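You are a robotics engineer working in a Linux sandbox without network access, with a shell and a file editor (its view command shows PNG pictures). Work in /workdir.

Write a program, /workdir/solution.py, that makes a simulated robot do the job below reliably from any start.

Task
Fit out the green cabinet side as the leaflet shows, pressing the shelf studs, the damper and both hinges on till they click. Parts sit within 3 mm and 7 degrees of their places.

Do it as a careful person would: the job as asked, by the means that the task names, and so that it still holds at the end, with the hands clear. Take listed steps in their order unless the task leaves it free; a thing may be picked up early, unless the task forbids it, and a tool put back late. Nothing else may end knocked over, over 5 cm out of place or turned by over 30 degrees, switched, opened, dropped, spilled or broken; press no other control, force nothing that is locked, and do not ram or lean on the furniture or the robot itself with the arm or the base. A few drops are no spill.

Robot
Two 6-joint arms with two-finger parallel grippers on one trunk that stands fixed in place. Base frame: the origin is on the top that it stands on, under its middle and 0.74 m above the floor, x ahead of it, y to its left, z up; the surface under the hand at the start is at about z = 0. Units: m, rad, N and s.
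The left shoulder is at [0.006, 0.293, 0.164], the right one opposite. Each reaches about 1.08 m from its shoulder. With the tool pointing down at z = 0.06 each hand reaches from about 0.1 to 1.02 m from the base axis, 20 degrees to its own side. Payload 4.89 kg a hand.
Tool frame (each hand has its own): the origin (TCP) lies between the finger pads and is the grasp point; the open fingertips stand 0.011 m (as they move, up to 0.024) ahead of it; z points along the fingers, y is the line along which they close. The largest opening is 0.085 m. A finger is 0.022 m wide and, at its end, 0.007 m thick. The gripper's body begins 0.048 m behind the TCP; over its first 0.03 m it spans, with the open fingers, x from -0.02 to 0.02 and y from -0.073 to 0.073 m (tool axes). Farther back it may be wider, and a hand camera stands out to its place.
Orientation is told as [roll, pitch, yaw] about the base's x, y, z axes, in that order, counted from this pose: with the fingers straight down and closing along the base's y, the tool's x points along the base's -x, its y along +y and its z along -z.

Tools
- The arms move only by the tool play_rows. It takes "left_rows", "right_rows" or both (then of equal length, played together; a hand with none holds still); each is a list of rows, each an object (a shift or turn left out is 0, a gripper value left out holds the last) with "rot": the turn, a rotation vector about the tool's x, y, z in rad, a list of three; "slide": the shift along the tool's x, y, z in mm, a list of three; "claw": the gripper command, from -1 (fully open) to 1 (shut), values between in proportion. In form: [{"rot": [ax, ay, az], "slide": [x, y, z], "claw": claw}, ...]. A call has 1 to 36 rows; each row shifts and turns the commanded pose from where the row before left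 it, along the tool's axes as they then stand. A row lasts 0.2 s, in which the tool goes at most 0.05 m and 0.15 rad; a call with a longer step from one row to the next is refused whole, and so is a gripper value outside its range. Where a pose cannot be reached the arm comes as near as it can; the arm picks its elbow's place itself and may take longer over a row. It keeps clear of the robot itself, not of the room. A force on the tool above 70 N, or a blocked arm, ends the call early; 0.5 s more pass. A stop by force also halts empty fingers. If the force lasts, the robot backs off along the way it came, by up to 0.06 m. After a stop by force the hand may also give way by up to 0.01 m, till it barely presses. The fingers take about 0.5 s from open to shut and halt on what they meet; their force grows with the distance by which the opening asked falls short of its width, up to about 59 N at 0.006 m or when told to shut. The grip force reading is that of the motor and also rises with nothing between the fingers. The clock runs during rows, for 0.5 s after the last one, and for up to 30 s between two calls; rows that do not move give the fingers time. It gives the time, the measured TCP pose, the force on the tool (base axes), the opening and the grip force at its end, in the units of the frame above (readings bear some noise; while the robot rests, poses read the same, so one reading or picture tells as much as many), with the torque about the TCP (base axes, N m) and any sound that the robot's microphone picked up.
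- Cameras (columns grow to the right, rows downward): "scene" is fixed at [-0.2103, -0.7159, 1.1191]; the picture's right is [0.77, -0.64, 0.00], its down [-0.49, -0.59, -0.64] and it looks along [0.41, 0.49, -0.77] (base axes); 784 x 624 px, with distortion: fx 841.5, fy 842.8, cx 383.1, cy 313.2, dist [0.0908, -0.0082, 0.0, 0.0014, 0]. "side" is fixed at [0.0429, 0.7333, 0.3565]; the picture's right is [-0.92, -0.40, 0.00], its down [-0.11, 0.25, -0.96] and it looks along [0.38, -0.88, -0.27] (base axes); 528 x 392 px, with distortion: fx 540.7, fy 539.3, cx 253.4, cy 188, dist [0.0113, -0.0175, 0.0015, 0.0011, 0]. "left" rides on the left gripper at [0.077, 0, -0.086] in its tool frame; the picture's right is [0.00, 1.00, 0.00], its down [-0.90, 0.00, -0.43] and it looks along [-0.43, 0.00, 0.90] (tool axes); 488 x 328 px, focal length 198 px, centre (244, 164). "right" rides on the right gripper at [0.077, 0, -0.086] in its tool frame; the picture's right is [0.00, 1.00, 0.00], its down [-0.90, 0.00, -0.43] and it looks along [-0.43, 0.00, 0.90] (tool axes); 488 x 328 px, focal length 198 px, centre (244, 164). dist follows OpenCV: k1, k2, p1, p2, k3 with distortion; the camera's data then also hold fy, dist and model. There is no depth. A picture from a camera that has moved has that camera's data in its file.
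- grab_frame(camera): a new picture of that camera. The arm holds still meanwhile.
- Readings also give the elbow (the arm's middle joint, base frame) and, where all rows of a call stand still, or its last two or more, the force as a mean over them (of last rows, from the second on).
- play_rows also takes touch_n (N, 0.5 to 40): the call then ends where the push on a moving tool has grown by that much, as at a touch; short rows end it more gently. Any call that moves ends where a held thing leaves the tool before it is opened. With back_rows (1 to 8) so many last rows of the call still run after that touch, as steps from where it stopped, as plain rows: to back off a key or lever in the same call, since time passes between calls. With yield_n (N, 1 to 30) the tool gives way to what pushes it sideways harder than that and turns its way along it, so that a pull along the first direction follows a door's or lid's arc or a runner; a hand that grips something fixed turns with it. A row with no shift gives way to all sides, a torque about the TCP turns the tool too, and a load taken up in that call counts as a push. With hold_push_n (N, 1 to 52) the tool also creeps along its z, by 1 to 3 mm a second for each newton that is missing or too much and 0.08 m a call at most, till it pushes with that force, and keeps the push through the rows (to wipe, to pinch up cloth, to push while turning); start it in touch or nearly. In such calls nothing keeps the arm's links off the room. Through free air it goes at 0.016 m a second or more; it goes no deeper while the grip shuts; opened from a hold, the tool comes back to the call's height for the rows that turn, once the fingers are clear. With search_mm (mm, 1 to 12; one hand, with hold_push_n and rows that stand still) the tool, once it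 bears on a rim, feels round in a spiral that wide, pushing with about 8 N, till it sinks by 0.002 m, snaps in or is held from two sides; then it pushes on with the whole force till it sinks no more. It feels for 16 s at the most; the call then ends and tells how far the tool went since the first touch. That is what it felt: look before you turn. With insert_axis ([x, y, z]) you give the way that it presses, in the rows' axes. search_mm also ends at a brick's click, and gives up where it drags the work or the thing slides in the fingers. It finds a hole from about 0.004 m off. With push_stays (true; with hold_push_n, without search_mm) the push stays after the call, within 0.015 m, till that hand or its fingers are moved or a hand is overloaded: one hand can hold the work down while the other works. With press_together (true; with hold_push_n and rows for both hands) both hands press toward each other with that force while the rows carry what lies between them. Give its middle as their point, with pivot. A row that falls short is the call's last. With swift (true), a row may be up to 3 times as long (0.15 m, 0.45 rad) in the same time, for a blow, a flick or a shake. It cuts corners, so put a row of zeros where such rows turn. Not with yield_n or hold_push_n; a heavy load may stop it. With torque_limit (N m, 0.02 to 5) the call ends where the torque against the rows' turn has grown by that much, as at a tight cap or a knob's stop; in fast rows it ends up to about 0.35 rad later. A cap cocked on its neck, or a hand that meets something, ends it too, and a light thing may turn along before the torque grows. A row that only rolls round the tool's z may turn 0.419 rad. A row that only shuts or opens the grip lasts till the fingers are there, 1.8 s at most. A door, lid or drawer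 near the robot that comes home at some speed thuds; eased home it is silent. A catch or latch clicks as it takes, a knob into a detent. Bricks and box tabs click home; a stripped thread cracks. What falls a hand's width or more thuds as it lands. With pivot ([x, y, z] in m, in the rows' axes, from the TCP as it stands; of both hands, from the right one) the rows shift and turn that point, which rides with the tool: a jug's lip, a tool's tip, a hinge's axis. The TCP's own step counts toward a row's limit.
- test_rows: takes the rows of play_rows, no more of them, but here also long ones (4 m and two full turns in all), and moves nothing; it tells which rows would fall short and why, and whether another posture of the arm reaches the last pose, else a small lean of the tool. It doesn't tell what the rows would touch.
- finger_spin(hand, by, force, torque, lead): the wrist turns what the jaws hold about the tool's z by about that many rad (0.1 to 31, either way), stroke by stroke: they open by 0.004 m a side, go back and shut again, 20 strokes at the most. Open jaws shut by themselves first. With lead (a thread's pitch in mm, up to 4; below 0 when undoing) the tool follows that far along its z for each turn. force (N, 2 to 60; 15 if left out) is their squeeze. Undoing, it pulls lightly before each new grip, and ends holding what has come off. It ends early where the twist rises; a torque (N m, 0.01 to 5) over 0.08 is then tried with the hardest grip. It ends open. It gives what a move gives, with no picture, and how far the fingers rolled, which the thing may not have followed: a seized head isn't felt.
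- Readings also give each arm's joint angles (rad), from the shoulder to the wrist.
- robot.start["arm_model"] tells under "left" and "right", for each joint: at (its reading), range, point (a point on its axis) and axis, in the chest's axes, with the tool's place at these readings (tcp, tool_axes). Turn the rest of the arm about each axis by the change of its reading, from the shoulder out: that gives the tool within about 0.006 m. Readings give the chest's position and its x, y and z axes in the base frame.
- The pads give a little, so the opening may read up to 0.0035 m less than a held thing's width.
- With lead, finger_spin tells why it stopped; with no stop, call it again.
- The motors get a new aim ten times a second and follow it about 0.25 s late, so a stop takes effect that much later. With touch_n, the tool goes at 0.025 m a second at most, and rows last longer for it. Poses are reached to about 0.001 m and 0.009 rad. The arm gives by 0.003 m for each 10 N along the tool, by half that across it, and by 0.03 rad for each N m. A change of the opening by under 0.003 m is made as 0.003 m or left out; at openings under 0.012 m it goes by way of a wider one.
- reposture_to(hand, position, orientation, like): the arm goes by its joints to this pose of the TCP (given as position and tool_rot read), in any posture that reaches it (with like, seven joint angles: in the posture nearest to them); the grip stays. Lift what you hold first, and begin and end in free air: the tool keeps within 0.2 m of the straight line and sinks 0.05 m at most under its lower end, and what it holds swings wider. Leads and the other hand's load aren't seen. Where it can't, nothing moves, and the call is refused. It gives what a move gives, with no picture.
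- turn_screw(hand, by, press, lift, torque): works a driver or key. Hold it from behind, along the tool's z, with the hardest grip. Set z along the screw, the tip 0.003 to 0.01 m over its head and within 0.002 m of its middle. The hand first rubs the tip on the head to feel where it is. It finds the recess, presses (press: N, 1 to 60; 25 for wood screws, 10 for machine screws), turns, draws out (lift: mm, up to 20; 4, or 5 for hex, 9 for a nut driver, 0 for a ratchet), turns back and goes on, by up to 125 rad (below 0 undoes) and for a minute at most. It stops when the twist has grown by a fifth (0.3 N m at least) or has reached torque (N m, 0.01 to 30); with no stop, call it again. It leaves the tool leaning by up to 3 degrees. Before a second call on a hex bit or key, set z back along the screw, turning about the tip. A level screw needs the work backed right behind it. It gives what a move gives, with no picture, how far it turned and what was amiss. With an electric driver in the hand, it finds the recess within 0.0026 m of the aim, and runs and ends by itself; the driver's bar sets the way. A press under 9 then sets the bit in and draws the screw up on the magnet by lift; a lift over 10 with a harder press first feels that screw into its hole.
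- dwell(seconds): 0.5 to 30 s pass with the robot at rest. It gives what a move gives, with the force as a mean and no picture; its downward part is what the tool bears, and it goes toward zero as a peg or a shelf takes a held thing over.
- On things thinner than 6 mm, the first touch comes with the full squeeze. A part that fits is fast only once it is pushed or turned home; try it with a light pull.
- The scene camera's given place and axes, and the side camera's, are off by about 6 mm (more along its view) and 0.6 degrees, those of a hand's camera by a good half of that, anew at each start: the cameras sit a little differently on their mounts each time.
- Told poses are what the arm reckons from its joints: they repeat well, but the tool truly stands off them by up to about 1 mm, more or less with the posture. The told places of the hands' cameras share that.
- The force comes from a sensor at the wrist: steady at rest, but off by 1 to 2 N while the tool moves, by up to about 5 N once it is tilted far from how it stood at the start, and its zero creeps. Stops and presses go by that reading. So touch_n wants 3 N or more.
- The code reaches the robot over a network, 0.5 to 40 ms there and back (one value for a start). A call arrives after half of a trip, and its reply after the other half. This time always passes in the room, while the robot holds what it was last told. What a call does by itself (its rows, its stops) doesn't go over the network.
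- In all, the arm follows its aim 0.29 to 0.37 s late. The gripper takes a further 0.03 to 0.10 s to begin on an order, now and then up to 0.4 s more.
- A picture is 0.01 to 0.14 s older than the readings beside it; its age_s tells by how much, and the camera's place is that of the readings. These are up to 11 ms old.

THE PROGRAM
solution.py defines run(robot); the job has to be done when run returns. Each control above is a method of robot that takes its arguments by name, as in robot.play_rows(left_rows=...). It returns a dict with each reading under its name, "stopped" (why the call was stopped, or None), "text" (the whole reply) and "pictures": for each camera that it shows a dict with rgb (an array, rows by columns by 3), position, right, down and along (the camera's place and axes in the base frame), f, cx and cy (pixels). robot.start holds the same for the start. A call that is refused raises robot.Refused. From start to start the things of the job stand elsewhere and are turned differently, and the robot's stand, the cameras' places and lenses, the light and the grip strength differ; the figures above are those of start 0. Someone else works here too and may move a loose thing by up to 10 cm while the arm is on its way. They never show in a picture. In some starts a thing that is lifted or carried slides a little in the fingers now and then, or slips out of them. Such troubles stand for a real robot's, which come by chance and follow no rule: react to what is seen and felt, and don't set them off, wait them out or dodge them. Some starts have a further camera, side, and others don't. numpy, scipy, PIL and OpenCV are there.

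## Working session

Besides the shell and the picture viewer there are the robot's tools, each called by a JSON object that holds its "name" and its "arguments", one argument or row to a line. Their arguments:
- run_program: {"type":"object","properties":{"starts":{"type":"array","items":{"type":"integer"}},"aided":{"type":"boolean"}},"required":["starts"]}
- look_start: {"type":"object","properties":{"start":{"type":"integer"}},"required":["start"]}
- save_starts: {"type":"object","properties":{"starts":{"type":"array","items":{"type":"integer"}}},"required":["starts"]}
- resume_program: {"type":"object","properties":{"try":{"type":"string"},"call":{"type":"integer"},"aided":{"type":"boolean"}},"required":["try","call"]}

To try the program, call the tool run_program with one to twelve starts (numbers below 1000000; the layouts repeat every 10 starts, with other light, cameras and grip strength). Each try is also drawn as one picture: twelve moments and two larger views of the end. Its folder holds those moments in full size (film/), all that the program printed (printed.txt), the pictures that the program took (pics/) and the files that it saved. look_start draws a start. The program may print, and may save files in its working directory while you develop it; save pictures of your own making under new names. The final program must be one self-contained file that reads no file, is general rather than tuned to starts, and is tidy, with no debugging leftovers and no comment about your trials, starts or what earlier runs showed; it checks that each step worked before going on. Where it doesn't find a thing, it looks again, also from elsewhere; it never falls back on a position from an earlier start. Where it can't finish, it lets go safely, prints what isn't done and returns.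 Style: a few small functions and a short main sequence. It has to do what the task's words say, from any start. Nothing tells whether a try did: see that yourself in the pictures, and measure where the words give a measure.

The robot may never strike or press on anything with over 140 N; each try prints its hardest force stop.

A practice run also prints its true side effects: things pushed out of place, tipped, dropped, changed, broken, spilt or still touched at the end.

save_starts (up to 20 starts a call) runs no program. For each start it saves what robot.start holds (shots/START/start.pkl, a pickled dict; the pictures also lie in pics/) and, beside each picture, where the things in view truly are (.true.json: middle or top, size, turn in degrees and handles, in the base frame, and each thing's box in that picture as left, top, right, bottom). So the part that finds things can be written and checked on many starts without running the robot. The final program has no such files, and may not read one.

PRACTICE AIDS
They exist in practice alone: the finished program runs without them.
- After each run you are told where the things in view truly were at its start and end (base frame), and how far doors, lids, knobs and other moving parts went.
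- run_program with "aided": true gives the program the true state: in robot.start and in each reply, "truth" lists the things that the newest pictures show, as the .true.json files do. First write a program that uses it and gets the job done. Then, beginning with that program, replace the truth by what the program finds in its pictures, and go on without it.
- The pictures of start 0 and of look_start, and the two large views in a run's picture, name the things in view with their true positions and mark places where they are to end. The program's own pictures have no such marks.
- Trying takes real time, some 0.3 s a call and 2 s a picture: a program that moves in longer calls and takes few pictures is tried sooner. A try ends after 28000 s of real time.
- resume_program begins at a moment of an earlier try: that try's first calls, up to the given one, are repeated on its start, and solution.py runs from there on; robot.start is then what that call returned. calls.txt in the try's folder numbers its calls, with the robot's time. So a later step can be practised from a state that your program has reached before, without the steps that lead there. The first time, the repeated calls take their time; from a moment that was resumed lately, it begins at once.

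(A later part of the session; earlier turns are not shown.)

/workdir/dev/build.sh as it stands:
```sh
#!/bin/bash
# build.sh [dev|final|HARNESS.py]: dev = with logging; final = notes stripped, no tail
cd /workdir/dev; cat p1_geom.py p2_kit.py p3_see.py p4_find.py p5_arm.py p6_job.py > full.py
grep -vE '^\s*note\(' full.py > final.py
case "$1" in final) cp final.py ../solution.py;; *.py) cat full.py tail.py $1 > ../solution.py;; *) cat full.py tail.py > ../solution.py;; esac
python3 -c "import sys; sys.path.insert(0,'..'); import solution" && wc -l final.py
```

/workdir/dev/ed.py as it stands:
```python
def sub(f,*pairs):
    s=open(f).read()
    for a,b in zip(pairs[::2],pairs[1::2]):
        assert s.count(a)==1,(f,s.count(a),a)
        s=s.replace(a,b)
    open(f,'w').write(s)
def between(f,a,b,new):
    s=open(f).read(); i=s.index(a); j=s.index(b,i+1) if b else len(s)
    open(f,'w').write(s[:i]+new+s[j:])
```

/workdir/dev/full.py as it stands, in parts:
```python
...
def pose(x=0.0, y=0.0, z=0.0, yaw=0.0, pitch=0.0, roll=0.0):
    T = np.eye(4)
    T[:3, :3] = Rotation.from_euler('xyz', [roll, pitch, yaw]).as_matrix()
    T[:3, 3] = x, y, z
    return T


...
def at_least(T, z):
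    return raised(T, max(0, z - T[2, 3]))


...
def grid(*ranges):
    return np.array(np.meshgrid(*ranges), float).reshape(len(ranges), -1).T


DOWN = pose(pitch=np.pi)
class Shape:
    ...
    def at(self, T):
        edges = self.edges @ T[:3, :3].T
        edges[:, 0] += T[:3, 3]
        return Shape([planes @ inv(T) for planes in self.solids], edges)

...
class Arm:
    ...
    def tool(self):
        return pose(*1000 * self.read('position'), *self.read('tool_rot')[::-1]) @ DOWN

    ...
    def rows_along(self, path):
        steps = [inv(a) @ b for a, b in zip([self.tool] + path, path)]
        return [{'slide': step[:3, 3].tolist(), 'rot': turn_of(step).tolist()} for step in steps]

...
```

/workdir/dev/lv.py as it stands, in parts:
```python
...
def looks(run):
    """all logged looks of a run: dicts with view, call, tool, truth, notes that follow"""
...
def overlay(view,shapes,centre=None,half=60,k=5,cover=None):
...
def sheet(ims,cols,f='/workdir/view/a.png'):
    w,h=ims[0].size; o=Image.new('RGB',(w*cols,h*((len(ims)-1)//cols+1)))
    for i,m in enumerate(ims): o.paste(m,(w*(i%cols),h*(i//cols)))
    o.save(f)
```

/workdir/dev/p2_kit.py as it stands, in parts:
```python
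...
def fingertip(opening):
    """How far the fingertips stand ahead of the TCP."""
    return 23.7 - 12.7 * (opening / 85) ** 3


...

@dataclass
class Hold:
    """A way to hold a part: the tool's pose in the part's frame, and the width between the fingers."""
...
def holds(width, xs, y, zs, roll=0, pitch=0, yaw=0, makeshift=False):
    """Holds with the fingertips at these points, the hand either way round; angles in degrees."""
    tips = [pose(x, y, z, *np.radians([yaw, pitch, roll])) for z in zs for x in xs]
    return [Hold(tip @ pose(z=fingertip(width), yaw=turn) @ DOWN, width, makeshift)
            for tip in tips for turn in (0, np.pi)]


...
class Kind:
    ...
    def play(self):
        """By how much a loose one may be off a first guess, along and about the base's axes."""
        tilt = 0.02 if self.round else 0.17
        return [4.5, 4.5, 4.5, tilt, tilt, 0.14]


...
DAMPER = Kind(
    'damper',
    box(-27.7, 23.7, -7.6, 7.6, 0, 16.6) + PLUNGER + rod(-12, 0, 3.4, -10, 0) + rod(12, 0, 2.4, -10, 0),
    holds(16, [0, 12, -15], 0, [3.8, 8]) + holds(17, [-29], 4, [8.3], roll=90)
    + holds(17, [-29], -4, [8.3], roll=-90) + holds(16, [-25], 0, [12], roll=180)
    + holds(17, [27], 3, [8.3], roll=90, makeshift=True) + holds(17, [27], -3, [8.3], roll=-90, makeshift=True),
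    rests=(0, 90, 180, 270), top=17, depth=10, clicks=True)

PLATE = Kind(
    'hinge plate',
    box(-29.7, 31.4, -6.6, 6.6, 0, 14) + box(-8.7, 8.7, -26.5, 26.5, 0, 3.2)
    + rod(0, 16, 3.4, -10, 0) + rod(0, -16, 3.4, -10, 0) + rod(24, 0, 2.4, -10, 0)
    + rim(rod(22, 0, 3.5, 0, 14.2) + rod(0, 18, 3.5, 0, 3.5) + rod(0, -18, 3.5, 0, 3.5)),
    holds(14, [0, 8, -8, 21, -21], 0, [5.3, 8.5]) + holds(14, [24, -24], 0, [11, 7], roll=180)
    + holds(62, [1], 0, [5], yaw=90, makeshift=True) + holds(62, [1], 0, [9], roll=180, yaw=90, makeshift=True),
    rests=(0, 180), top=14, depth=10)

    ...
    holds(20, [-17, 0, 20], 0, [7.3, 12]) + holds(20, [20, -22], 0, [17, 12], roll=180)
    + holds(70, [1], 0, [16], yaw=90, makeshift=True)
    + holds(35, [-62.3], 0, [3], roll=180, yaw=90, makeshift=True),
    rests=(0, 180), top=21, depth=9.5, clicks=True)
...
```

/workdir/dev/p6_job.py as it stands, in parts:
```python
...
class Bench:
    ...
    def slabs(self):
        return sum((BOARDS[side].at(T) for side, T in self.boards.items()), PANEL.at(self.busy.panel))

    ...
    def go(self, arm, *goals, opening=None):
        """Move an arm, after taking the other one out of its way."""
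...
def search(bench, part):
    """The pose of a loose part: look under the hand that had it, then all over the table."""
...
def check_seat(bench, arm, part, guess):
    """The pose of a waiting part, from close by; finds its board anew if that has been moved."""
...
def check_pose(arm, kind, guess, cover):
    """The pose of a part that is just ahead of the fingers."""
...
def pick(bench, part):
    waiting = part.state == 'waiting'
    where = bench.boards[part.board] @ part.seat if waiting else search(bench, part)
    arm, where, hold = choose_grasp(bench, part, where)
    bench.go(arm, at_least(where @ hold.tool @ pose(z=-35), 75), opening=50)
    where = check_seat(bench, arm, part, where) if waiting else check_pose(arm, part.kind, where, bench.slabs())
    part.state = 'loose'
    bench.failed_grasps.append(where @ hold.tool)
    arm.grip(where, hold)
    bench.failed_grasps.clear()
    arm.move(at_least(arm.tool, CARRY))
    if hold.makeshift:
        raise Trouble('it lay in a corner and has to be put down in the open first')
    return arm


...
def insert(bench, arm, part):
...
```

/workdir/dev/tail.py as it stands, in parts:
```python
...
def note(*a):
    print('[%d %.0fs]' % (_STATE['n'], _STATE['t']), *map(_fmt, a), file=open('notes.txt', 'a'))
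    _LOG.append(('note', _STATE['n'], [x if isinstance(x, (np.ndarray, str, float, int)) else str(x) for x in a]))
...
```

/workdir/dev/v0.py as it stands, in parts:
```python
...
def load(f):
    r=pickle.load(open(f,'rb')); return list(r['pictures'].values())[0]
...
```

```bash
cd /workdir; grep -nE 'SHIFT|DROP|TROUBLE|=====|grasp|found' runs/020_start83/notes.txt | cut -c1-220 | tail -22 | head -12; echo; grep -nE 'SHIFT|DROP|TROUBLE|=====|grasp|found' runs/020_start85/notes.txt | cut -c1-220 | tail -44; sed -n 1,60p dev/lv.py
```

```text
95:[264 455s] found [199.6, 145.7, 27.2] r[48.9, 117.4, 86.6] 0.63 305.45
96:[264 455s] TROUBLE it lies so that it cannot be gripped
97:[266 461s] ===== the hinge plate from the left board loose
108:[288 504s] found [201.0, 146.7, 24.3] r[49.2, 116.6, 86.5] 0.43 120.79
110:[294 512s] found [199.7, 145.7, 27.0] r[48.8, 117.5, 86.4] 0.63 303.26
111:[294 512s] TROUBLE it lies so that it cannot be gripped
112:[296 519s] ===== the hinge plate from the left board loose
123:[318 562s] found [199.6, 145.7, 27.0] r[48.7, 117.6, 86.6] 0.63 300.50
124:[318 562s] TROUBLE it lies so that it cannot be gripped
125:[320 568s] ===== the hinge plate from the left board loose
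127:[330 582s] found [199.7, 145.7, 26.7] r[49.0, 117.7, 86.5] 0.63 300.19
128:[330 582s] TROUBLE it lies so that it cannot be gripped

37:[112 188s] grasp (1.03 right [0.0, 0.0, 27.0] r[0.0, 180.0, 0.0])
39:[119 211s] TROUBLE its board has been moved
40:[121 219s] ===== the shelf stud from the left board waiting
41:[121 219s] grasp (-49.60 left [0.0, 0.0, 27.0] r[0.0, 180.0, 0.0])
49:[143 254s] ===== the damper from the right board waiting
50:[143 254s] grasp (-47.04 right [0.0, 0.0, 27.4] r[0.0, 180.0, 0.0])
52:[151 270s] TROUBLE it slipped out of the fingers
53:[153 272s] ===== the damper from the right board loose
55:[163 288s] found [392.6, -388.7, 15.2] r[0.2, -0.7, 16.8] 0.72 179.88
56:[163 288s] grasp (-45.13 right [0.0, 0.0, 27.4] r[0.0, 180.0, 0.0])
58:[171 304s] DROP
59:[172 307s] TROUBLE it slipped out of the fingers
60:[174 309s] ===== the damper from the right board loose
62:[184 325s] found [385.3, -316.7, 7.9] r[91.2, 10.4, 9.7] 0.73 289.24
63:[184 325s] grasp (414.66 right [-29.0, 19.6, 8.3] r[-0.0, 127.3, -127.3])
65:[190 338s] TROUBLE something was in the way of the fingers
66:[192 341s] ===== the damper from the right board loose
68:[202 357s] found [385.5, -316.6, 7.6] r[91.0, 10.2, 10.1] 0.73 278.64
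69:[202 357s] grasp (414.62 right [27.0, 20.6, 8.3] r[-0.0, 127.3, -127.3])
71:[208 370s] TROUBLE something was in the way of the fingers
72:[210 373s] ===== the damper from the right board loose
74:[220 390s] found [385.5, -316.6, 7.6] r[91.1, 10.1, 10.6] 0.73 286.14
75:[220 390s] grasp (436.55 right [27.0, 20.6, 8.3] r[90.0, -0.0, -0.0])
77:[227 408s] TROUBLE something was in the way of the fingers
78:[229 411s] ===== the damper from the right board loose
80:[239 431s] found [385.5, -316.6, 7.8] r[91.0, 10.1, 10.5] 0.73 287.33
81:[239 431s] grasp (449.04 right [-29.0, 19.6, 8.3] r[90.0, -0.0, -0.0])
83:[245 448s] TROUBLE something was in the way of the fingers
84:[247 451s] ===== the damper from the right board loose
86:[257 470s] found [385.4, -316.6, 7.5] r[91.1, 10.3, 10.6] 0.72 289.72
87:[257 470s] grasp (559.62 right [27.0, 20.6, 8.3] r[-0.0, 127.3, -127.3])
89:[263 484s] TROUBLE something was in the way of the fingers
90:[265 487s] ===== the damper from the right board loose
92:[275 503s] found [385.3, -316.8, 7.6] r[90.8, 10.0, 10.3] 0.73 290.13
93:[275 503s] grasp (571.73 right [-29.0, 19.6, 8.3] r[-0.0, 127.3, -127.3])
95:[281 516s] TROUBLE something was in the way of the fingers
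96:[283 519s] ===== the damper from the right board loose
98:[293 536s] found [385.4, -316.7, 7.4] r[90.8, 9.9, 10.3] 0.73 293.54
99:[293 536s] grasp (593.37 right [27.0, 20.6, 8.3] r[90.0, -0.0, -0.0])
101:[301 554s] TROUBLE something was in the way of the fingers
102:[303 557s] ===== the damper from the right board loose
104:[313 577s] found [385.4, -316.6, 7.7] r[91.3, 10.3, 10.1] 0.73 288.56
105:[313 577s] grasp (600.15 right [-29.0, 19.6, 8.3] r[90.0, -0.0, -0.0])
107:[320 594s] TROUBLE something was in the way of the fingers
import sys,pickle,glob,json,numpy as np
sys.path.insert(0,'/workdir/dev')
from full import *
from PIL import Image
def looks(run):
    """all logged looks of a run: dicts with view, call, tool, truth, notes that follow"""
    d='/workdir/runs/'+run; L=pickle.load(open(d+'/log.pkl','rb'))
    fs=[f for f in sorted(glob.glob(d+'/pics/*.png'),key=lambda f:int(f.split('/')[-1].split('_')[0])) if not f.split('/')[-1].startswith('000')]
    lk=[(i,e) for i,e in enumerate(L) if e[0]=='look']; fs=fs[len(fs)-len(lk):]
    cal={e[2]:(e[5],e[6]) for i,e in lk}; out=[]
    for (i,e),f in zip(lk,fs):
        def make(e=e,f=f):
            p=json.load(open(f[:-4]+'.json')); p['rgb']=np.array(Image.open(f).convert('RGB'))
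            return View(p,cal[e[2]][0],finger_shape(e[4]).at(e[3]))
        notes=[]
        for n in L[i+1:]:
            if n[0]!='note': break
            notes.append(n[2])
        out.append(dict(make=make,call=e[1],side=e[2],tool=e[3],opening=e[4],panel=cal[e[2]][1],truth=e[7],notes=notes,file=f))
    return out
def overlay(view,shapes,centre=None,half=60,k=5,cover=None):
    im=cv2.resize(view.rgb,None,fx=k,fy=k,interpolation=cv2.INTER_CUBIC)
    for s,c in zip(shapes,[(255,0,255),(0,255,0),(0,255,255),(255,255,0)]*9):
        P,_=view.outline(s,cover or Shape())
        for u in view.project(P): cv2.circle(im,tuple(((u+.5)*k).astype(int)),1,c,-1)
    im=Image.fromarray(im)
    if centre is None: return im
    u=(view.project(np.array(centre))+.5)*k
    return im.crop((int(u[0]-half*k),int(u[1]-half*k),int(u[0]-half*k)+2*half*k,int(u[1]-half*k)+2*half*k))
def sheet(ims,cols,f='/workdir/view/a.png'):
    w,h=ims[0].size; o=Image.new('RGB',(w*cols,h*((len(ims)-1)//cols+1)))
    for i,m in enumerate(ims): o.paste(m,(w*(i%cols),h*(i//cols)))
    o.save(f)
```

```bash
cd /workdir/dev; cat > /tmp/v.py <<'E'
import sys; sys.path.insert(0,'/workdir/dev')
from lv import *
ims=[]
for run,kind in (('020_start83',PLATE),('020_start85',DAMPER)):
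    L=looks(run)
    idx=[i for i,l in enumerate(L) if any(n[0]=='found' for n in l['notes'])][-1]
    T=[n for n in L[idx]['notes'] if n[0]=='found'][0][1]
    print(T.round(2))
    for l in L[idx-2:idx+1]:
        ims.append(overlay(l['make'](),[kind.shape.at(T)],T[:3,3],half=70,k=3))
sheet(ims,3)
E
python3 /tmp/v.py
```

```text
[[ -0.71   0.21   0.67 199.45]
 [  0.71   0.21   0.68 145.76]
 [  0.     0.95  -0.3   27.11]
 [  0.     0.     0.     1.  ]]
[[ 9.7000e-01  0.0000e+00  2.2000e-01  3.8541e+02]
 [ 2.2000e-01 -3.0000e-02 -9.7000e-01 -3.1659e+02]
 [ 0.0000e+00  1.0000e+00 -3.0000e-02  7.7000e+00]
 [ 0.0000e+00  0.0000e+00  0.0000e+00  1.0000e+00]]
```

View /workdir/view/a.png

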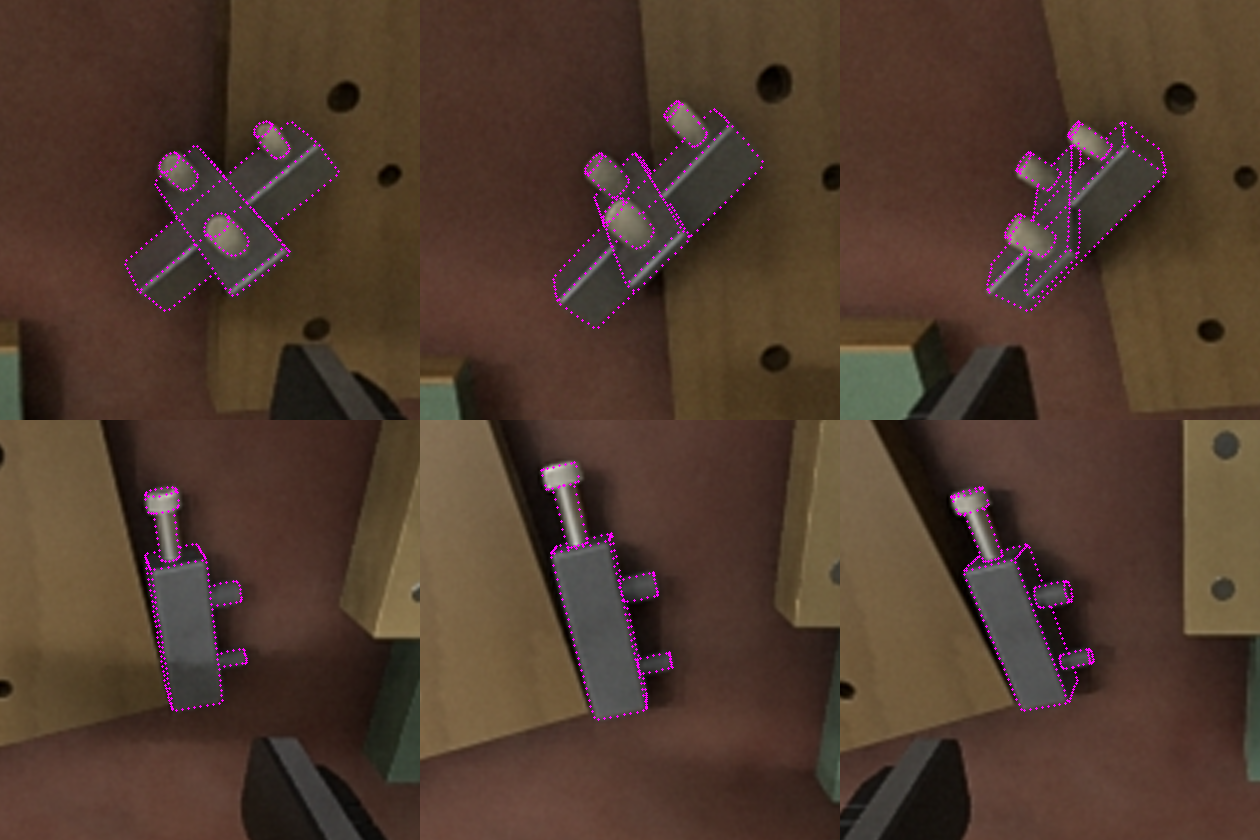

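```bash
cd /workdir/dev; python3 - <<'E'
from ed import *
sub('p2_kit.py',
"""    + holds(17, [27], 3, [8.3], roll=90, makeshift=True) + holds(17, [27], -3, [8.3], roll=-90, makeshift=True),
""",
"""    + holds(17, [27], 3, [8.3], roll=90, makeshift=True) + holds(17, [27], -3, [8.3], roll=-90, makeshift=True)
    + end_holds(72, -12.5, 9),
""",
"""    + holds(62, [1], 0, [5], yaw=90, makeshift=True) + holds(62, [1], 0, [9], roll=180, yaw=90, makeshift=True),
""",
"""    + holds(14, [-24], 3, [7], roll=90) + holds(14, [-24], -3, [7], roll=-90) + end_holds(62, 1, 7),
""",
"""    + holds(70, [1], 0, [16], yaw=90, makeshift=True)
""",
"""    + holds(17, [27], 5, [13], roll=90) + holds(17, [27], -5, [13], roll=-90)
    + holds(70, [1], 0, [16], yaw=90, makeshift=True)
""",
"""@dataclass
class Kind:""",
'''def end_holds(length, x, z):
    """Makeshift holds by the two ends of a part with its middle at x and z, from four sides."""
    return [Hold(pose(x, 0, z, roll=roll) @ pose(z=fingertip(length) - 2.5, yaw=yaw) @ DOWN, length, True)
            for yaw, roll in np.radians(grid((90, -90), (0, 180, 90, -90)))]


@dataclass
class Kind:''')
sub('p6_job.py',
"""    bench.go(arm, at_least(where @ hold.tool @ pose(z=-35), 75), opening=50)
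    where = check_seat(bench, arm, part, where) if waiting else check_pose(arm, part.kind, where, bench.slabs())
    part.state = 'loose'
    bench.failed_grasps.append(where @ hold.tool)
""",
"""    bench.failed_grasps.append(where @ hold.tool)
    bench.go(arm, at_least(where @ hold.tool @ pose(z=-35), 75), opening=50)
    where = check_seat(bench, arm, part, where) if waiting else check_pose(arm, part.kind, where, bench.slabs())
    part.state = 'loose'
""")
E
cat > x6.py <<'E'


# harness: opens the fingers once during the carry of some parts
_rng = None
_dropped = set()
_mount, _follow = mount, Arm.follow
_cur = {}
def mount(bench, part):
    global _rng
    if _rng is None:
        _rng = np.random.default_rng(int(bench.busy.robot.start['pictures']['left']['rgb'].sum()))
        _cur['plan'] = set(_rng.choice(9, 2, replace=False))
    i = [p is part for p in bench.parts].index(True)
    _cur['drop'] = i in _cur['plan'] and i not in _dropped; _cur['i'] = i
    _mount(bench, part)
def _f(self, path, opening=None):
    if self.hold and _cur.get('drop') and self.tool[2, 3] > 90:
        _cur['drop'] = False; _dropped.add(_cur['i'])
        rows = self.rows_along(path) + [{}, {}]
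        at = _rng.integers(0, len(path) - 1)
        rows[at]['claw'] = 1 - (self.hold.width + 4) / 42.5; rows[at + 3]['claw'] = 1
        note('DROP'); self.play(rows[:at + 4] + [{}, {}]); return
    _follow(self, path, opening)
Arm.follow = _f
E
./build.sh x5.py
```

```text
1128 final.py
```

{"name": "run_program", "arguments": {
  "starts": [81,83,85],
  "aided": true
}}

```text
start 81: the program ran to its end; ended at 406 s after 229 calls; force stops 0; side effects: none; picture: runs/021_start81/film.png
truly, at the start (base frame, m): hinge plate middle [0.225, 0.229, 0.018], turned -83.0 degrees; beech dowel middle [0.301, 0.223, 0.022], turned -83.0 degrees; hinge plate middle [0.174, -0.339, 0.018], turned -86.0 degrees; beech dowel middle [0.248, -0.318, 0.022], turned -86.0 degrees; cabinet hinge middle [0.243, 0.312, 0.03], turned -83.0 degrees; shelf stud middle [0.296, 0.264, 0.019], turned -83.0 degrees; cabinet hinge middle [0.209, -0.417, 0.03], turned -86.0 degrees; shelf stud middle [0.251, -0.36, 0.019], turned -86.0 degrees; door damper middle [0.297, -0.335, 0.02], turned -86.0 degrees; leaflet middle [0.628, -0.017, 0.133], turned -84.0 degrees; screw box middle [0.68, -0.64, 0.024], turned -73.0 degrees
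truly, at the end (base frame, m): hinge plate middle [0.224, 0.229, 0.018], turned -83.0 degrees; beech dowel middle [0.407, 0.068, 0.024], turned -87.0 degrees; hinge plate middle [0.174, -0.339, 0.018], turned -86.0 degrees; beech dowel middle [0.407, -0.228, 0.024], turned -60.0 degrees; cabinet hinge middle [0.243, 0.312, 0.03], turned -83.0 degrees; shelf stud middle [0.295, -0.028, 0.021], turned 90.0 degrees; cabinet hinge middle [0.209, -0.417, 0.03], turned -86.0 degrees; shelf stud middle [0.407, -0.028, 0.021], turned 59.0 degrees; door damper middle [0.279, -0.11, 0.022], turned -90.0 degrees; fittings board middle [0.24, -0.369, 0.018], turned -86.0 degrees; screw box middle [0.68, -0.64, 0.024], turned -73.0 degrees
mount the dowel from the left board - its board has been moved
mount the dowel from the left board - it slipped out of the fingers
mount the hinge plate from the right board - the left arm fell short
mount the hinge plate from the right board - the left arm fell short
mount the hinge plate from the right board - the left arm fell short
mount the hinge plate from the right board - the left arm fell short
mount the hinge plate from the right board - the left arm fell short
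mount the hinge plate from the right board - the left arm fell short
mount the hinge plate from the right board - the left arm fell short
mount the hinge plate from the right board - the left arm fell short
mount the hinge plate from the right board - the left arm fell short
mount the hinge plate from the right board - the left arm fell short
Not mounted: the hinge plate from the right board, the hinge plate from the left board, the hinge from the left board, the hinge from the right board
real 300 cpu 32

start 83: the program ran to its end; ended at 781 s after 466 calls; force stops 1, the hardest at 70 N; side effects: none; picture: runs/021_start83/film.png
truly, at the start (base frame, m): hinge plate middle [0.169, 0.199, 0.018], turned -85.0 degrees; beech dowel middle [0.245, 0.189, 0.022], turned -85.0 degrees; hinge plate middle [0.278, -0.332, 0.018], turned -87.0 degrees; beech dowel middle [0.352, -0.312, 0.022], turned -87.0 degrees; cabinet hinge middle [0.191, 0.281, 0.03], turned -85.0 degrees; shelf stud middle [0.242, 0.231, 0.019], turned -85.0 degrees; cabinet hinge middle [0.311, -0.41, 0.03], turned -87.0 degrees; shelf stud middle [0.354, -0.354, 0.019], turned -87.0 degrees; door damper middle [0.4, -0.329, 0.02], turned -87.0 degrees; leaflet middle [0.652, -0.17, 0.133], turned -99.0 degrees; fittings board middle [0.342, -0.362, 0.018], turned -87.0 degrees; screw box middle [0.68, -0.64, 0.024], turned -73.0 degrees
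truly, at the end (base frame, m): hinge plate middle [0.288, 0.025, 0.02], turned -90.0 degrees; beech dowel middle [0.408, 0.068, 0.024], turned -103.0 degrees; hinge plate middle [0.288, -0.185, 0.02], turned -90.0 degrees; beech dowel middle [0.407, -0.228, 0.024], turned -60.0 degrees; cabinet hinge middle [0.265, 0.025, 0.026], turned -90.0 degrees; shelf stud middle [0.295, -0.028, 0.021], turned -90.0 degrees; cabinet hinge middle [0.265, -0.185, 0.026], turned -90.0 degrees; shelf stud middle [0.407, -0.028, 0.021], turned 60.0 degrees; door damper middle [0.279, -0.11, 0.022], turned -90.0 degrees; fittings board middle [0.342, -0.362, 0.018], turned -87.0 degrees; screw box middle [0.68, -0.64, 0.024], turned -73.0 degrees
mount the dowel from the left board - its board has been moved
mount the dowel from the left board - it slipped out of the fingers
mount the dowel from the left board - it slipped out of the fingers
mount the hinge plate from the right board - it slipped out of the fingers
mount the hinge plate from the left board - its board has been moved
mount the hinge plate from the left board - it slipped out of the fingers
mount the hinge plate from the left board - it slipped out of the fingers
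mount the hinge from the right board - its board has been moved
mount the hinge from the right board - it slipped out of the fingers
All parts are mounted.
real 618 cpu 92

start 85: the program ran to its end; ended at 809 s after 448 calls; force stops 0; side effects: none; picture: runs/021_start85/film.png
truly, at the start (base frame, m): hinge plate middle [0.146, 0.149, 0.018], turned -57.0 degrees; beech dowel middle [0.218, 0.176, 0.022], turned -57.0 degrees; hinge plate middle [0.262, -0.423, 0.018], turned -73.0 degrees; beech dowel middle [0.329, -0.386, 0.022], turned -73.0 degrees; cabinet hinge middle [0.128, 0.232, 0.03], turned -57.0 degrees; shelf stud middle [0.196, 0.212, 0.019], turned -57.0 degrees; cabinet hinge middle [0.313, -0.492, 0.03], turned -73.0 degrees; shelf stud middle [0.341, -0.427, 0.019], turned -73.0 degrees; door damper middle [0.38, -0.392, 0.02], turned -73.0 degrees; leaflet middle [0.644, -0.059, 0.133], turned -86.0 degrees; screw box middle [0.68, -0.64, 0.024], turned -73.0 degrees; fittings board middle [0.332, -0.438, 0.018], turned -73.0 degrees
truly, at the end (base frame, m): hinge plate middle [0.288, 0.025, 0.02], turned -90.0 degrees; beech dowel middle [0.407, 0.068, 0.023], turned -60.0 degrees; hinge plate middle [0.288, -0.185, 0.02], turned -90.0 degrees; beech dowel middle [0.407, -0.228, 0.024], turned -60.0 degrees; cabinet hinge middle [0.265, 0.025, 0.026], turned -90.0 degrees; shelf stud middle [0.295, -0.028, 0.021], turned -58.0 degrees; cabinet hinge middle [0.265, -0.185, 0.026], turned -90.0 degrees; shelf stud middle [0.407, -0.028, 0.021], turned -121.0 degrees; door damper middle [0.279, -0.11, 0.022], turned -90.0 degrees; fittings board middle [0.332, -0.439, 0.018], turned -73.0 degrees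; screw box middle [0.68, -0.64, 0.024], turned -73.0 degrees
mount the shelf stud from the left board - its board has been moved
mount the damper from the right board - it slipped out of the fingers
mount the damper from the right board - it lay in a corner and has to be put down in the open first
mount the hinge plate from the right board - its board has been moved
mount the hinge from the left board - it slipped out of the fingers
mount the hinge from the right board - its board has been moved
mount the hinge from the right board - it slipped out of the fingers
mount the hinge from the right board - it slipped out of the fingers
mount the hinge from the right board - it slipped out of the fingers
All parts are mounted.
real 642 cpu 124
```

```bash
cd /workdir/dev; python3 - <<'E'
import pickle
L=pickle.load(open('../runs/021_start83/log.pkl','rb'))
import re
for e in L:
    if e[0]=='call' and re.search('force.*(70|above|limit)',e[4].split('\n')[0]) : print(e[1],e[4][:300])
import collections
print(collections.Counter(e[4].split('\n')[0][:80] for e in L if e[0]=='call').most_common(30))
E
grep -n -i 'stop' ../runs/021_start83/calls.txt | grep -v 'as was asked' | cut -c1-300 | head
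```

```text
[('time_s: 1.3', 1), ('time_s: 2.4', 1), ('time_s: 4.8', 1), ('time_s: 6.7', 1), ('time_s: 8.0', 1), ('time_s: 10.7', 1), ('time_s: 13.3', 1), ('time_s: 16.1', 1), ('time_s: 18.7', 1), ('time_s: 20.4', 1), ('time_s: 23.6', 1), ('time_s: 33.2', 1), ('time_s: 36.9', 1), ('time_s: 39.6', 1), ('time_s: 42.3', 1), ('time_s: 45.0', 1), ('time_s: 47.6', 1), ('time_s: 49.3', 1), ('time_s: 52.5', 1), ('time_s: 62.8', 1), ('time_s: 66.0', 1), ('time_s: 69.2', 1), ('time_s: 76.4', 1), ('time_s: 77.5', 1), ('time_s: 81.0', 1), ('time_s: 82.1', 1), ('time_s: 84.0', 1), ('time_s: 86.0', 1), ('time_s: 87.1', 1), ('time_s: 88.9', 1)]
```

```bash
cd /workdir/dev; python3 - <<'E'
import pickle
L=pickle.load(open('../runs/021_start83/log.pkl','rb'))
import re
for e in L:
    if e[0]=='call':
        m=[l for l in e[4].split('\n') if 'stop' in l.lower() and 'as was asked' not in l]
        if m: print(e[1],m)
E
cat calls.py
```

```text
49 ['stopped in row 17 (left hand): the held thing left the tool; the commanded pose is now the measured one']
84 ['stopped in row 15 (right hand): the held thing left the tool; the commanded pose is now the measured one']
131 ['stops so far: 1, the hardest at 70 N', 'stopped in row 5 (right hand): the force on the tool passed its limit at 70 N (the readings are from after the stop); the commanded pose is now the measured one']
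132 ['stops so far: 1, the hardest at 70 N']
133 ['stops so far: 1, the hardest at 70 N']
134 ['stops so far: 1, the hardest at 70 N']
135 ['stops so far: 1, the hardest at 70 N']
136 ['stops so far: 1, the hardest at 70 N']
138 ['stops so far: 1, the hardest at 70 N']
140 ['stops so far: 1, the hardest at 70 N']
141 ['stops so far: 1, the hardest at 70 N']
142 ['stops so far: 1, the hardest at 70 N']
143 ['stops so far: 1, the hardest at 70 N']
144 ['stops so far: 1, the hardest at 70 N']
145 ['stops so far: 1, the hardest at 70 N']
146 ['stops so far: 1, the hardest at 70 N']
147 ['stops so far: 1, the hardest at 70 N']
148 ['stops so far: 1, the hardest at 70 N']
149 ['stops so far: 1, the hardest at 70 N']
150 ['stops so far: 1, the hardest at 70 N']
151 ['stops so far: 1, the hardest at 70 N']
152 ['stops so far: 1, the hardest at 70 N']
153 ['stops so far: 1, the hardest at 70 N']
154 ['stops so far: 1, the hardest at 70 N']
155 ['stops so far: 1, the hardest at 70 N']
156 ['stops so far: 1, the hardest at 70 N']
157 ['stops so far: 1, the hardest at 70 N']
158 ['stops so far: 1, the hardest at 70 N']
159 ['stops so far: 1, the hardest at 70 N']
160 ['stops so far: 1, the hardest at 70 N']
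161 ['stops so far: 1, the hardest at 70 N']
162 ['stops so far: 1, the hardest at 70 N']
164 ['stops so far: 1, the hardest at 70 N']
166 ['stops so far: 1, the hardest at 70 N']
167 ['stops so far: 1, the hardest at 70 N']
168 ['stops so far: 1, the hardest at 70 N']
169 ['stops so far: 1, the hardest at 70 N']
170 ['stops so far: 1, the hardest at 70 N']
171 ['stops so far: 1, the hardest at 70 N']
172 ['stops so far: 1, the hardest at 70 N']
173 ['stops so far: 1, the hardest at 70 N']
174 ['stops so far: 1, the hardest at 70 N']
175 ['stops so far: 1, the hardest at 70 N']
176 ['stops so far: 1, the hardest at 70 N']
177 ['stops so far: 1, the hardest at 70 N']
178 ['stops so far: 1, the hardest at 70 N']
179 ['stops so far: 1, the hardest at 70 N']
180 ['stops so far: 1, the hardest at 70 N']
181 ['stops so far: 1, the hardest at 70 N']
182 ['stops so far: 1, the hardest at 70 N']
183 ['stops so far: 1, the hardest at 70 N']
185 ['stops so far: 1, the hardest at 70 N']
186 ['stops so far: 1, the hardest at 70 N']
188 ['stops so far: 1, the hardest at 70 N']
189 ['stops so far: 1, the hardest at 70 N']
190 ['stops so far: 1, the hardest at 70 N']
191 ['stops so far: 1, the hardest at 70 N']
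192 ['stops so far: 1, the hardest at 70 N']
193 ['stops so far: 1, the hardest at 70 N']
194 ['stops so far: 1, the hardest at 70 N']
195 ['stops so far: 1, the hardest at 70 N']
196 ['stops so far: 1, the hardest at 70 N']
197 ['stops so far: 1, the hardest at 70 N']
198 ['stops so far: 1, the hardest at 70 N']
199 ['stops so far: 1, the hardest at 70 N']
200 ['stops so far: 1, the hardest at 70 N']
201 ['stops so far: 1, the hardest at 70 N']
202 ['stops so far: 1, the hardest at 70 N']
203 ['stops so far: 1, the hardest at 70 N']
204 ['stops so far: 1, the hardest at 70 N']
205 ['stops so far: 1, the hardest at 70 N']
206 ['stops so far: 1, the hardest at 70 N']
207 ['stops so far: 1, the hardest at 70 N']
208 ['stops so far: 1, the hardest at 70 N']
209 ['stops so far: 1, the hardest at 70 N']
211 ['stops so far: 1, the hardest at 70 N']
212 ['stops so far: 1, the hardest at 70 N']
214 ['stops so far: 1, the hardest at 70 N']
215 ['stops so far: 1, the hardest at 70 N']
216 ['stops so far: 1, the hardest at 70 N']
217 ['stops so far: 1, the hardest at 70 N']
218 ['stops so far: 1, the hardest at 70 N']
219 ['stops so far: 1, the hardest at 70 N']
220 ['stops so far: 1, the hardest at 70 N']
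222 ['stops so far: 1, the hardest at 70 N']
223 ['stops so far: 1, the hardest at 70 N']
224 ['stops so far: 1, the hardest at 70 N']
225 ['stops so far: 1, the hardest at 70 N']
226 ['stops so far: 1, the hardest at 70 N']
227 ['stops so far: 1, the hardest at 70 N']
228 ['stops so far: 1, the hardest at 70 N']
229 ['stops so far: 1, the hardest at 70 N']
230 ['stops so far: 1, the hardest at 70 N']
231 ['stops so far: 1, the hardest at 70 N']
232 ['stops so far: 1, the hardest at 70 N']
233 ['stops so far: 1, the hardest at 70 N']
234 ['stops so far: 1, the hardest at 70 N']
235 ['stops so far: 1, the hardest at 70 N']
236 ['stops so far: 1, the hardest at 70 N']
238 ['stops so far: 1, the hardest at 70 N']
240 ['stops so far: 1, the hardest at 70 N']
241 ['stops so far: 1, the hardest at 70 N']
242 ['stops so far: 1, the hardest at 70 N']
243 ['stops so far: 1, the hardest at 70 N']
244 ['stops so far: 1, the hardest at 70 N']
245 ['stops so far: 1, the hardest at 70 N']
246 ['stops so far: 1, the hardest at 70 N']
247 ['stops so far: 1, the hardest at 70 N']
248 ['stops so far: 1, the hardest at 70 N']
250 ['stops so far: 1, the hardest at 70 N']
252 ['stops so far: 1, the hardest at 70 N']
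254 ['stops so far: 1, the hardest at 70 N']
256 ['stops so far: 1, the hardest at 70 N']
258 ['stops so far: 1, the hardest at 70 N']
260 ['stops so far: 1, the hardest at 70 N']
261 ['stops so far: 1, the hardest at 70 N']
262 ['stops so far: 1, the hardest at 70 N']
263 ['stops so far: 1, the hardest at 70 N']
264 ['stops so far: 1, the hardest at 70 N']
265 ['stops so far: 1, the hardest at 70 N']
266 ['stops so far: 1, the hardest at 70 N']
268 ['stops so far: 1, the hardest at 70 N']
269 ['stops so far: 1, the hardest at 70 N']
270 ['stops so far: 1, the hardest at 70 N']
271 ['stops so far: 1, the hardest at 70 N']
272 ['stops so far: 1, the hardest at 70 N']
273 ['stops so far: 1, the hardest at 70 N']
274 ['stops so far: 1, the hardest at 70 N']
275 ['stops so far: 1, the hardest at 70 N']
276 ['stops so far: 1, the hardest at 70 N']
277 ['stops so far: 1, the hardest at 70 N']
278 ['stops so far: 1, the hardest at 70 N']
279 ['stops so far: 1, the hardest at 70 N']
280 ['stops so far: 1, the hardest at 70 N']
281 ['stops so far: 1, the hardest at 70 N']
283 ['stops so far: 1, the hardest at 70 N']
284 ['stops so far: 1, the hardest at 70 N']
286 ['stops so far: 1, the hardest at 70 N']
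288 ['stops so far: 1, the hardest at 70 N']
289 ['stops so far: 1, the hardest at 70 N']
290 ['stops so far: 1, the hardest at 70 N']
292 ['stops so far: 1, the hardest at 70 N']
293 ['stops so far: 1, the hardest at 70 N']
294 ['stops so far: 1, the hardest at 70 N']
295 ['stops so far: 1, the hardest at 70 N']
296 ['stops so far: 1, the hardest at 70 N', 'stopped in row 6 (left hand): the held thing left the tool; the commanded pose is now the measured one']
297 ['stops so far: 1, the hardest at 70 N']
298 ['stops so far: 1, the hardest at 70 N']
299 ['stops so far: 1, the hardest at 70 N']
301 ['stops so far: 1, the hardest at 70 N']
303 ['stops so far: 1, the hardest at 70 N']
305 ['stops so far: 1, the hardest at 70 N']
307 ['stops so far: 1, the hardest at 70 N']
309 ['stops so far: 1, the hardest at 70 N']
311 ['stops so far: 1, the hardest at 70 N']
312 ['stops so far: 1, the hardest at 70 N']
313 ['stops so far: 1, the hardest at 70 N']
314 ['stops so far: 1, the hardest at 70 N']
315 ['stops so far: 1, the hardest at 70 N']
316 ['stops so far: 1, the hardest at 70 N']
317 ['stops so far: 1, the hardest at 70 N']
318 ['stops so far: 1, the hardest at 70 N']
319 ['stops so far: 1, the hardest at 70 N']
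321 ['stops so far: 1, the hardest at 70 N']
323 ['stops so far: 1, the hardest at 70 N']
325 ['stops so far: 1, the hardest at 70 N']
327 ['stops so far: 1, the hardest at 70 N']
329 ['stops so far: 1, the hardest at 70 N']
331 ['stops so far: 1, the hardest at 70 N']
332 ['stops so far: 1, the hardest at 70 N']
333 ['stops so far: 1, the hardest at 70 N']
334 ['stops so far: 1, the hardest at 70 N']
335 ['stops so far: 1, the hardest at 70 N']
336 ['stops so far: 1, the hardest at 70 N']
338 ['stops so far: 1, the hardest at 70 N']
340 ['stops so far: 1, the hardest at 70 N']
341 ['stops so far: 1, the hardest at 70 N']
342 ['stops so far: 1, the hardest at 70 N']
343 ['stops so far: 1, the hardest at 70 N']
344 ['stops so far: 1, the hardest at 70 N']
345 ['stops so far: 1, the hardest at 70 N']
346 ['stops so far: 1, the hardest at 70 N']
347 ['stops so far: 1, the hardest at 70 N']
348 ['stops so far: 1, the hardest at 70 N']
349 ['stops so far: 1, the hardest at 70 N']
350 ['stops so far: 1, the hardest at 70 N']
351 ['stops so far: 1, the hardest at 70 N']
353 ['stops so far: 1, the hardest at 70 N']
354 ['stops so far: 1, the hardest at 70 N']
355 ['stops so far: 1, the hardest at 70 N']
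356 ['stops so far: 1, the hardest at 70 N']
357 ['stops so far: 1, the hardest at 70 N']
358 ['stops so far: 1, the hardest at 70 N']
359 ['stops so far: 1, the hardest at 70 N']
360 ['stops so far: 1, the hardest at 70 N']
361 ['stops so far: 1, the hardest at 70 N']
362 ['stops so far: 1, the hardest at 70 N']
363 ['stops so far: 1, the hardest at 70 N']
364 ['stops so far: 1, the hardest at 70 N']
365 ['stops so far: 1, the hardest at 70 N']
367 ['stops so far: 1, the hardest at 70 N']
368 ['stops so far: 1, the hardest at 70 N']
370 ['stops so far: 1, the hardest at 70 N']
371 ['stops so far: 1, the hardest at 70 N']
372 ['stops so far: 1, the hardest at 70 N']
373 ['stops so far: 1, the hardest at 70 N']
374 ['stops so far: 1, the hardest at 70 N']
375 ['stops so far: 1, the hardest at 70 N']
377 ['stops so far: 1, the hardest at 70 N']
378 ['stops so far: 1, the hardest at 70 N']
379 ['stops so far: 1, the hardest at 70 N']
380 ['stops so far: 1, the hardest at 70 N']
381 ['stops so far: 1, the hardest at 70 N']
382 ['stops so far: 1, the hardest at 70 N']
383 ['stops so far: 1, the hardest at 70 N']
384 ['stops so far: 1, the hardest at 70 N']
385 ['stops so far: 1, the hardest at 70 N']
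386 ['stops so far: 1, the hardest at 70 N']
387 ['stops so far: 1, the hardest at 70 N']
388 ['stops so far: 1, the hardest at 70 N']
389 ['stops so far: 1, the hardest at 70 N']
390 ['stops so far: 1, the hardest at 70 N']
391 ['stops so far: 1, the hardest at 70 N']
392 ['stops so far: 1, the hardest at 70 N']
393 ['stops so far: 1, the hardest at 70 N']
394 ['stops so far: 1, the hardest at 70 N']
395 ['stops so far: 1, the hardest at 70 N']
397 ['stops so far: 1, the hardest at 70 N']
399 ['stops so far: 1, the hardest at 70 N']
401 ['stops so far: 1, the hardest at 70 N']
402 ['stops so far: 1, the hardest at 70 N']
403 ['stops so far: 1, the hardest at 70 N']
405 ['stops so far: 1, the hardest at 70 N']
406 ['stops so far: 1, the hardest at 70 N']
407 ['stops so far: 1, the hardest at 70 N']
408 ['stops so far: 1, the hardest at 70 N']
409 ['stops so far: 1, the hardest at 70 N']
410 ['stops so far: 1, the hardest at 70 N']
411 ['stops so far: 1, the hardest at 70 N']
412 ['stops so far: 1, the hardest at 70 N']
413 ['stops so far: 1, the hardest at 70 N']
414 ['stops so far: 1, the hardest at 70 N']
416 ['stops so far: 1, the hardest at 70 N']
418 ['stops so far: 1, the hardest at 70 N']
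420 ['stops so far: 1, the hardest at 70 N']
422 ['stops so far: 1, the hardest at 70 N']
424 ['stops so far: 1, the hardest at 70 N']
426 ['stops so far: 1, the hardest at 70 N']
427 ['stops so far: 1, the hardest at 70 N']
428 ['stops so far: 1, the hardest at 70 N']
429 ['stops so far: 1, the hardest at 70 N']
430 ['stops so far: 1, the hardest at 70 N']
431 ['stops so far: 1, the hardest at 70 N']
433 ['stops so far: 1, the hardest at 70 N']
434 ['stops so far: 1, the hardest at 70 N']
435 ['stops so far: 1, the hardest at 70 N']
436 ['stops so far: 1, the hardest at 70 N']
437 ['stops so far: 1, the hardest at 70 N']
438 ['stops so far: 1, the hardest at 70 N']
439 ['stops so far: 1, the hardest at 70 N']
440 ['stops so far: 1, the hardest at 70 N']
441 ['stops so far: 1, the hardest at 70 N']
442 ['stops so far: 1, the hardest at 70 N']
443 ['stops so far: 1, the hardest at 70 N']
444 ['stops so far: 1, the hardest at 70 N']
445 ['stops so far: 1, the hardest at 70 N']
446 ['stops so far: 1, the hardest at 70 N']
447 ['stops so far: 1, the hardest at 70 N']
448 ['stops so far: 1, the hardest at 70 N']
449 ['stops so far: 1, the hardest at 70 N']
451 ['stops so far: 1, the hardest at 70 N']
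453 ['stops so far: 1, the hardest at 70 N']
455 ['stops so far: 1, the hardest at 70 N']
457 ['stops so far: 1, the hardest at 70 N']
459 ['stops so far: 1, the hardest at 70 N']
461 ['stops so far: 1, the hardest at 70 N']
463 ['stops so far: 1, the hardest at 70 N']
465 ['stops so far: 1, the hardest at 70 N']
466 ['stops so far: 1, the hardest at 70 N']
import sys,pickle,re,numpy as np
L=pickle.load(open(f'/workdir/runs/{sys.argv[1]}/log.pkl','rb'))
def get(text,k):
    m=re.search(k+r': (\[.*?\]|[-\d.]+)',text)
    return np.array(eval(m.group(1))) if m else None
a,b=int(sys.argv[2]),int(sys.argv[3])
for e in L:
    if e[0]!='call' or not a<=e[1]<=b: continue
    for s in ('left','right'):
        rows=e[3].get(s+'_rows')
        if rows and e[2]=='play_rows':
            t=e[4]; tot=np.sum([r.get('slide',[0,0,0]) for r in rows],0).round(1)
            print(e[1],s[0],len(rows),tot,[round(r['claw'],2) for r in rows if 'claw' in r][:2],{k:v for k,v in e[3].items() if 'rows' not in k},'P',(1000*get(t,s+'_position')).round(1),'R',np.degrees(get(t,s+'_tool_rot')).round(1),'F',get(t,s+'_wrist_force'),'M',get(t,s+'_moment'),'w',(1000*get(t,s+'_gripper_width')).round(1),get(t,s+'_gripper_force'),t.split('chest axes')[1].split('\n',1)[1][:110].replace('\n','|') if '\n' in t.split('chest axes')[1] else '')
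```

```bash
cd /workdir/dev; python3 calls.py 021_start83 114 136 | cut -c1-235; awk -F'[][ ]' '$2>=100 && $2<=138' ../runs/021_start83/notes.txt | cut -c1-200
```

```text
114 l 1 [0 0 0] [0.55] {} P [340.2 -85.  280.5] R [-22.6 -89.6 -32.5] F [ 2.   0.3 -1.1] M [-0.13 -0.09 -0.24] w 19.6 0.0 
115 l 7 [  0.  -0. -70.] [] {} P [299.7 -27.4 280.4] R [-22.9 -89.6 -32.2] F [ 1.8 -0.6 -0.8] M [-0.09 -0.09 -0.14] w 19.6 0.1 
116 l 12 [ 76.8   0.2 -88.6] [] {} P [225.   79.4 281. ] R [  0.2  -0.3 -55.1] F [ 0.9 -0.2 -0.1] M [ 0.06  0.11 -0.02] w 19.6 0.1 
117 l 16 [-84.8 588.3 -18.7] [] {} P [339.4 612.  299.6] R [ 0.4  0.1 57.6] F [ 0.6 -0.9  0.1] M [ 0.15  0.06 -0.02] w 19.6 0.0 
118 r 15 [-141.4   38.8  223.4] [] {} P [407.9  67.6  99.1] R [-0.2  0.2 -0.1] F [ 0.3 -0.4  0.9] M [0.06 0.02 0.01] w 8.0 56.0 
119 r 4 [ 1.2  0.3 30.6] [] {} P [406.9  67.4  68.7] R [-0.3  0.2  0. ] F [0.4 0.  0.6] M [-0.03  0.04  0.01] w 8.0 55.7 
120 r 7 [-0.1  0.1 19. ] [] {'touch_n': 7} P [407.4  68.   58.2] R [-0.2  0.1  0. ] F [ 1.5 -0.1  1.1] M [ 0.21 -0.06  0.01] w 8.0 55.1 stopped in row 7 (right hand): the force on the tool changed by as much as was asked; the commanded
121 r 6 [0 0 0] [] {'hold_push_n': 10, 'yield_n': 1} P [407.6  68.1  56.5] R [-0.2  0.  -0.1] F [-0.8 -1.5  9.3] M [0.   0.05 0.02] w 8.0 55.3 
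122 r 6 [0 0 0] [] {'hold_push_n': 17, 'yield_n': 1} P [407.9  68.5  54.6] R [-0.5  0.2 -0.1] F [ 0.5 -0.4 15.3] M [0.09 0.05 0.01] w 8.0 55.4 
123 r 6 [0 0 0] [] {'hold_push_n': 24, 'yield_n': 1} P [407.9  68.6  52.8] R [-0.5  0.  -0.1] F [ 1.3 -1.1 22.1] M [0.01 0.04 0.01] w 8.0 55.8 
124 r 1 [0 0 0] [0.55] {} P [407.9  68.6  52.7] R [-0.5  0.  -0.1] F [ 0.5 -0.6  0.4] M [0.08 0.06 0.02] w 19.6 0.0 
125 r 3 [ -0.   -0.4 -45. ] [] {} P [406.4  67.   88. ] R [-0.5 -0.1 -0.1] F [ 0.2 -0.5 -0.7] M [ 0.07  0.04 -0.02] w 19.6 0.0 
126 r 2 [-1.1  0.8  0.8] [1.0] {} P [407.3  68.   86.7] R [ 0.   0.3 -0.1] F [ 0.4 -0.7  0. ] M [0.1  0.05 0.01] w 0.0 45.1 
127 r 2 [-0.2 -0.3  9.5] [] {} P [407.2  68.2  77.5] R [ 0.   0.3 -0.1] F [ 0.6 -0.7  0.6] M [0.09 0.08 0.03] w 0.0 45.0 
128 r 7 [-0.1  0.  18. ] [] {'touch_n': 7} P [407.7  67.8  69. ] R [ 0.   0.3 -0.1] F [ 0.4 -0.4  2. ] M [0.09 0.   0.  ] w 0.0 45.7 stopped in row 6 (right hand): the force on the tool changed by as much as was asked; the commanded po
129 r 6 [0 0 0] [] {'hold_push_n': 16, 'yield_n': 1} P [407.9  68.1  68.6] R [ 0.3  0.1 -0.1] F [ 0.4  0.  14.8] M [0.1  0.02 0.01] w 0.0 45.4 
130 r 6 [0 0 0] [] {'hold_push_n': 25, 'yield_n': 1} P [408.1  68.6  67.4] R [ 0.2  0.1 -0.1] F [ 0.6 -0.8 21.8] M [ 0.1  -0.01  0.01] w 0.0 45.9 
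131 r 6 [0 0 0] [] {'hold_push_n': 34, 'yield_n': 1} P [407.6  68.3  65.2] R [0.2 0.1 0. ] F [-0.4 -0.6  5.1] M [ 0.02 -0.01  0.01] w 0.0 46.1 stops so far: 1, the hardest at 70 N|stopped in row 5 (right hand): the force on the tool pa
132 r 3 [-0.1 -0.5 -0. ] [] {'hold_push_n': 25} P [408.3  69.3  65. ] R [0.4 0.  0. ] F [-2.9 -3.2 23.9] M [-0.01  0.16  0.02] w 0.0 45.9 stops so far: 1, the hardest at 70 N
133 r 3 [ 0.6 -1.5 -0. ] [] {'hold_push_n': 25} P [408.3  69.2  65. ] R [ 0.7 -0.1  0. ] F [-2.2  0.7 25.5] M [0.04 0.14 0.  ] w 0.0 45.4 stops so far: 1, the hardest at 70 N
134 r 3 [ 0.6 -1.4 -0. ] [] {'hold_push_n': 25} P [408.2  68.4  64.7] R [ 0.8 -0.2  0. ] F [ 0.4  3.1 24.1] M [0.14 0.06 0.  ] w 0.0 46.1 stops so far: 1, the hardest at 70 N
135 r 3 [ -0.1   0.6 -45. ] [] {} P [406.5  66.   98.5] R [0.3 0.2 0. ] F [ 0.2 -0.8 -0.1] M [0.11 0.02 0.  ] w 0.0 44.9 stops so far: 1, the hardest at 70 N
136 r 2 [-1.   1.7  2.5] [-0.41] {} P [407.5  67.2  96.5] R [-0.1 -0.1  0. ] F [ 0.5 -1.2  0.7] M [0.15 0.06 0.  ] w 60.0 0.0 stops so far: 1, the hardest at 70 N
[104 186s] hand over -1028.71 left -0.13 [0.0, 0.0, 32.0] r[0.0, 180.0, 0.0]
[107 200s] check [-0.2, 0.2, -0.0] r[-0.0, 0.0, 0.0] 0.59
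[120 224s] touch [0.8, 0.3, 7.7]
[123 230s] pushed [1.3, 0.9, 2.3] [1.3, -1.1, 22.1]
[129 238s] press 16 [0.4, 0.4, 3.4] [0.4, 0.0, 14.8] None
[130 240s] press 25 [0.6, 0.9, 2.2] [0.6, -0.8, 21.8] None
[131 241s] press 34 [0.1, 0.6, 0.0] [-0.4, -0.6, 5.1] stopped in row 5 (right hand): the force on the tool passed its limit at 70 N (the readings are from after the stop); the commanded pose is now th
[134 245s] press 34 [0.7, 0.7, -0.5] [0.4, 3.1, 24.1] [0.2, 0.1, 3.8]
[137 247s] seated [0.3, 0.2, 0.4] r[-0.2, 0.4, 0.0] 0.69
[137 247s] ===== the dowel from the right board waiting
[137 247s] grasp (-45.36 right [0.0, 0.0, 32.0] r[0.0, 180.0, 0.0])
```

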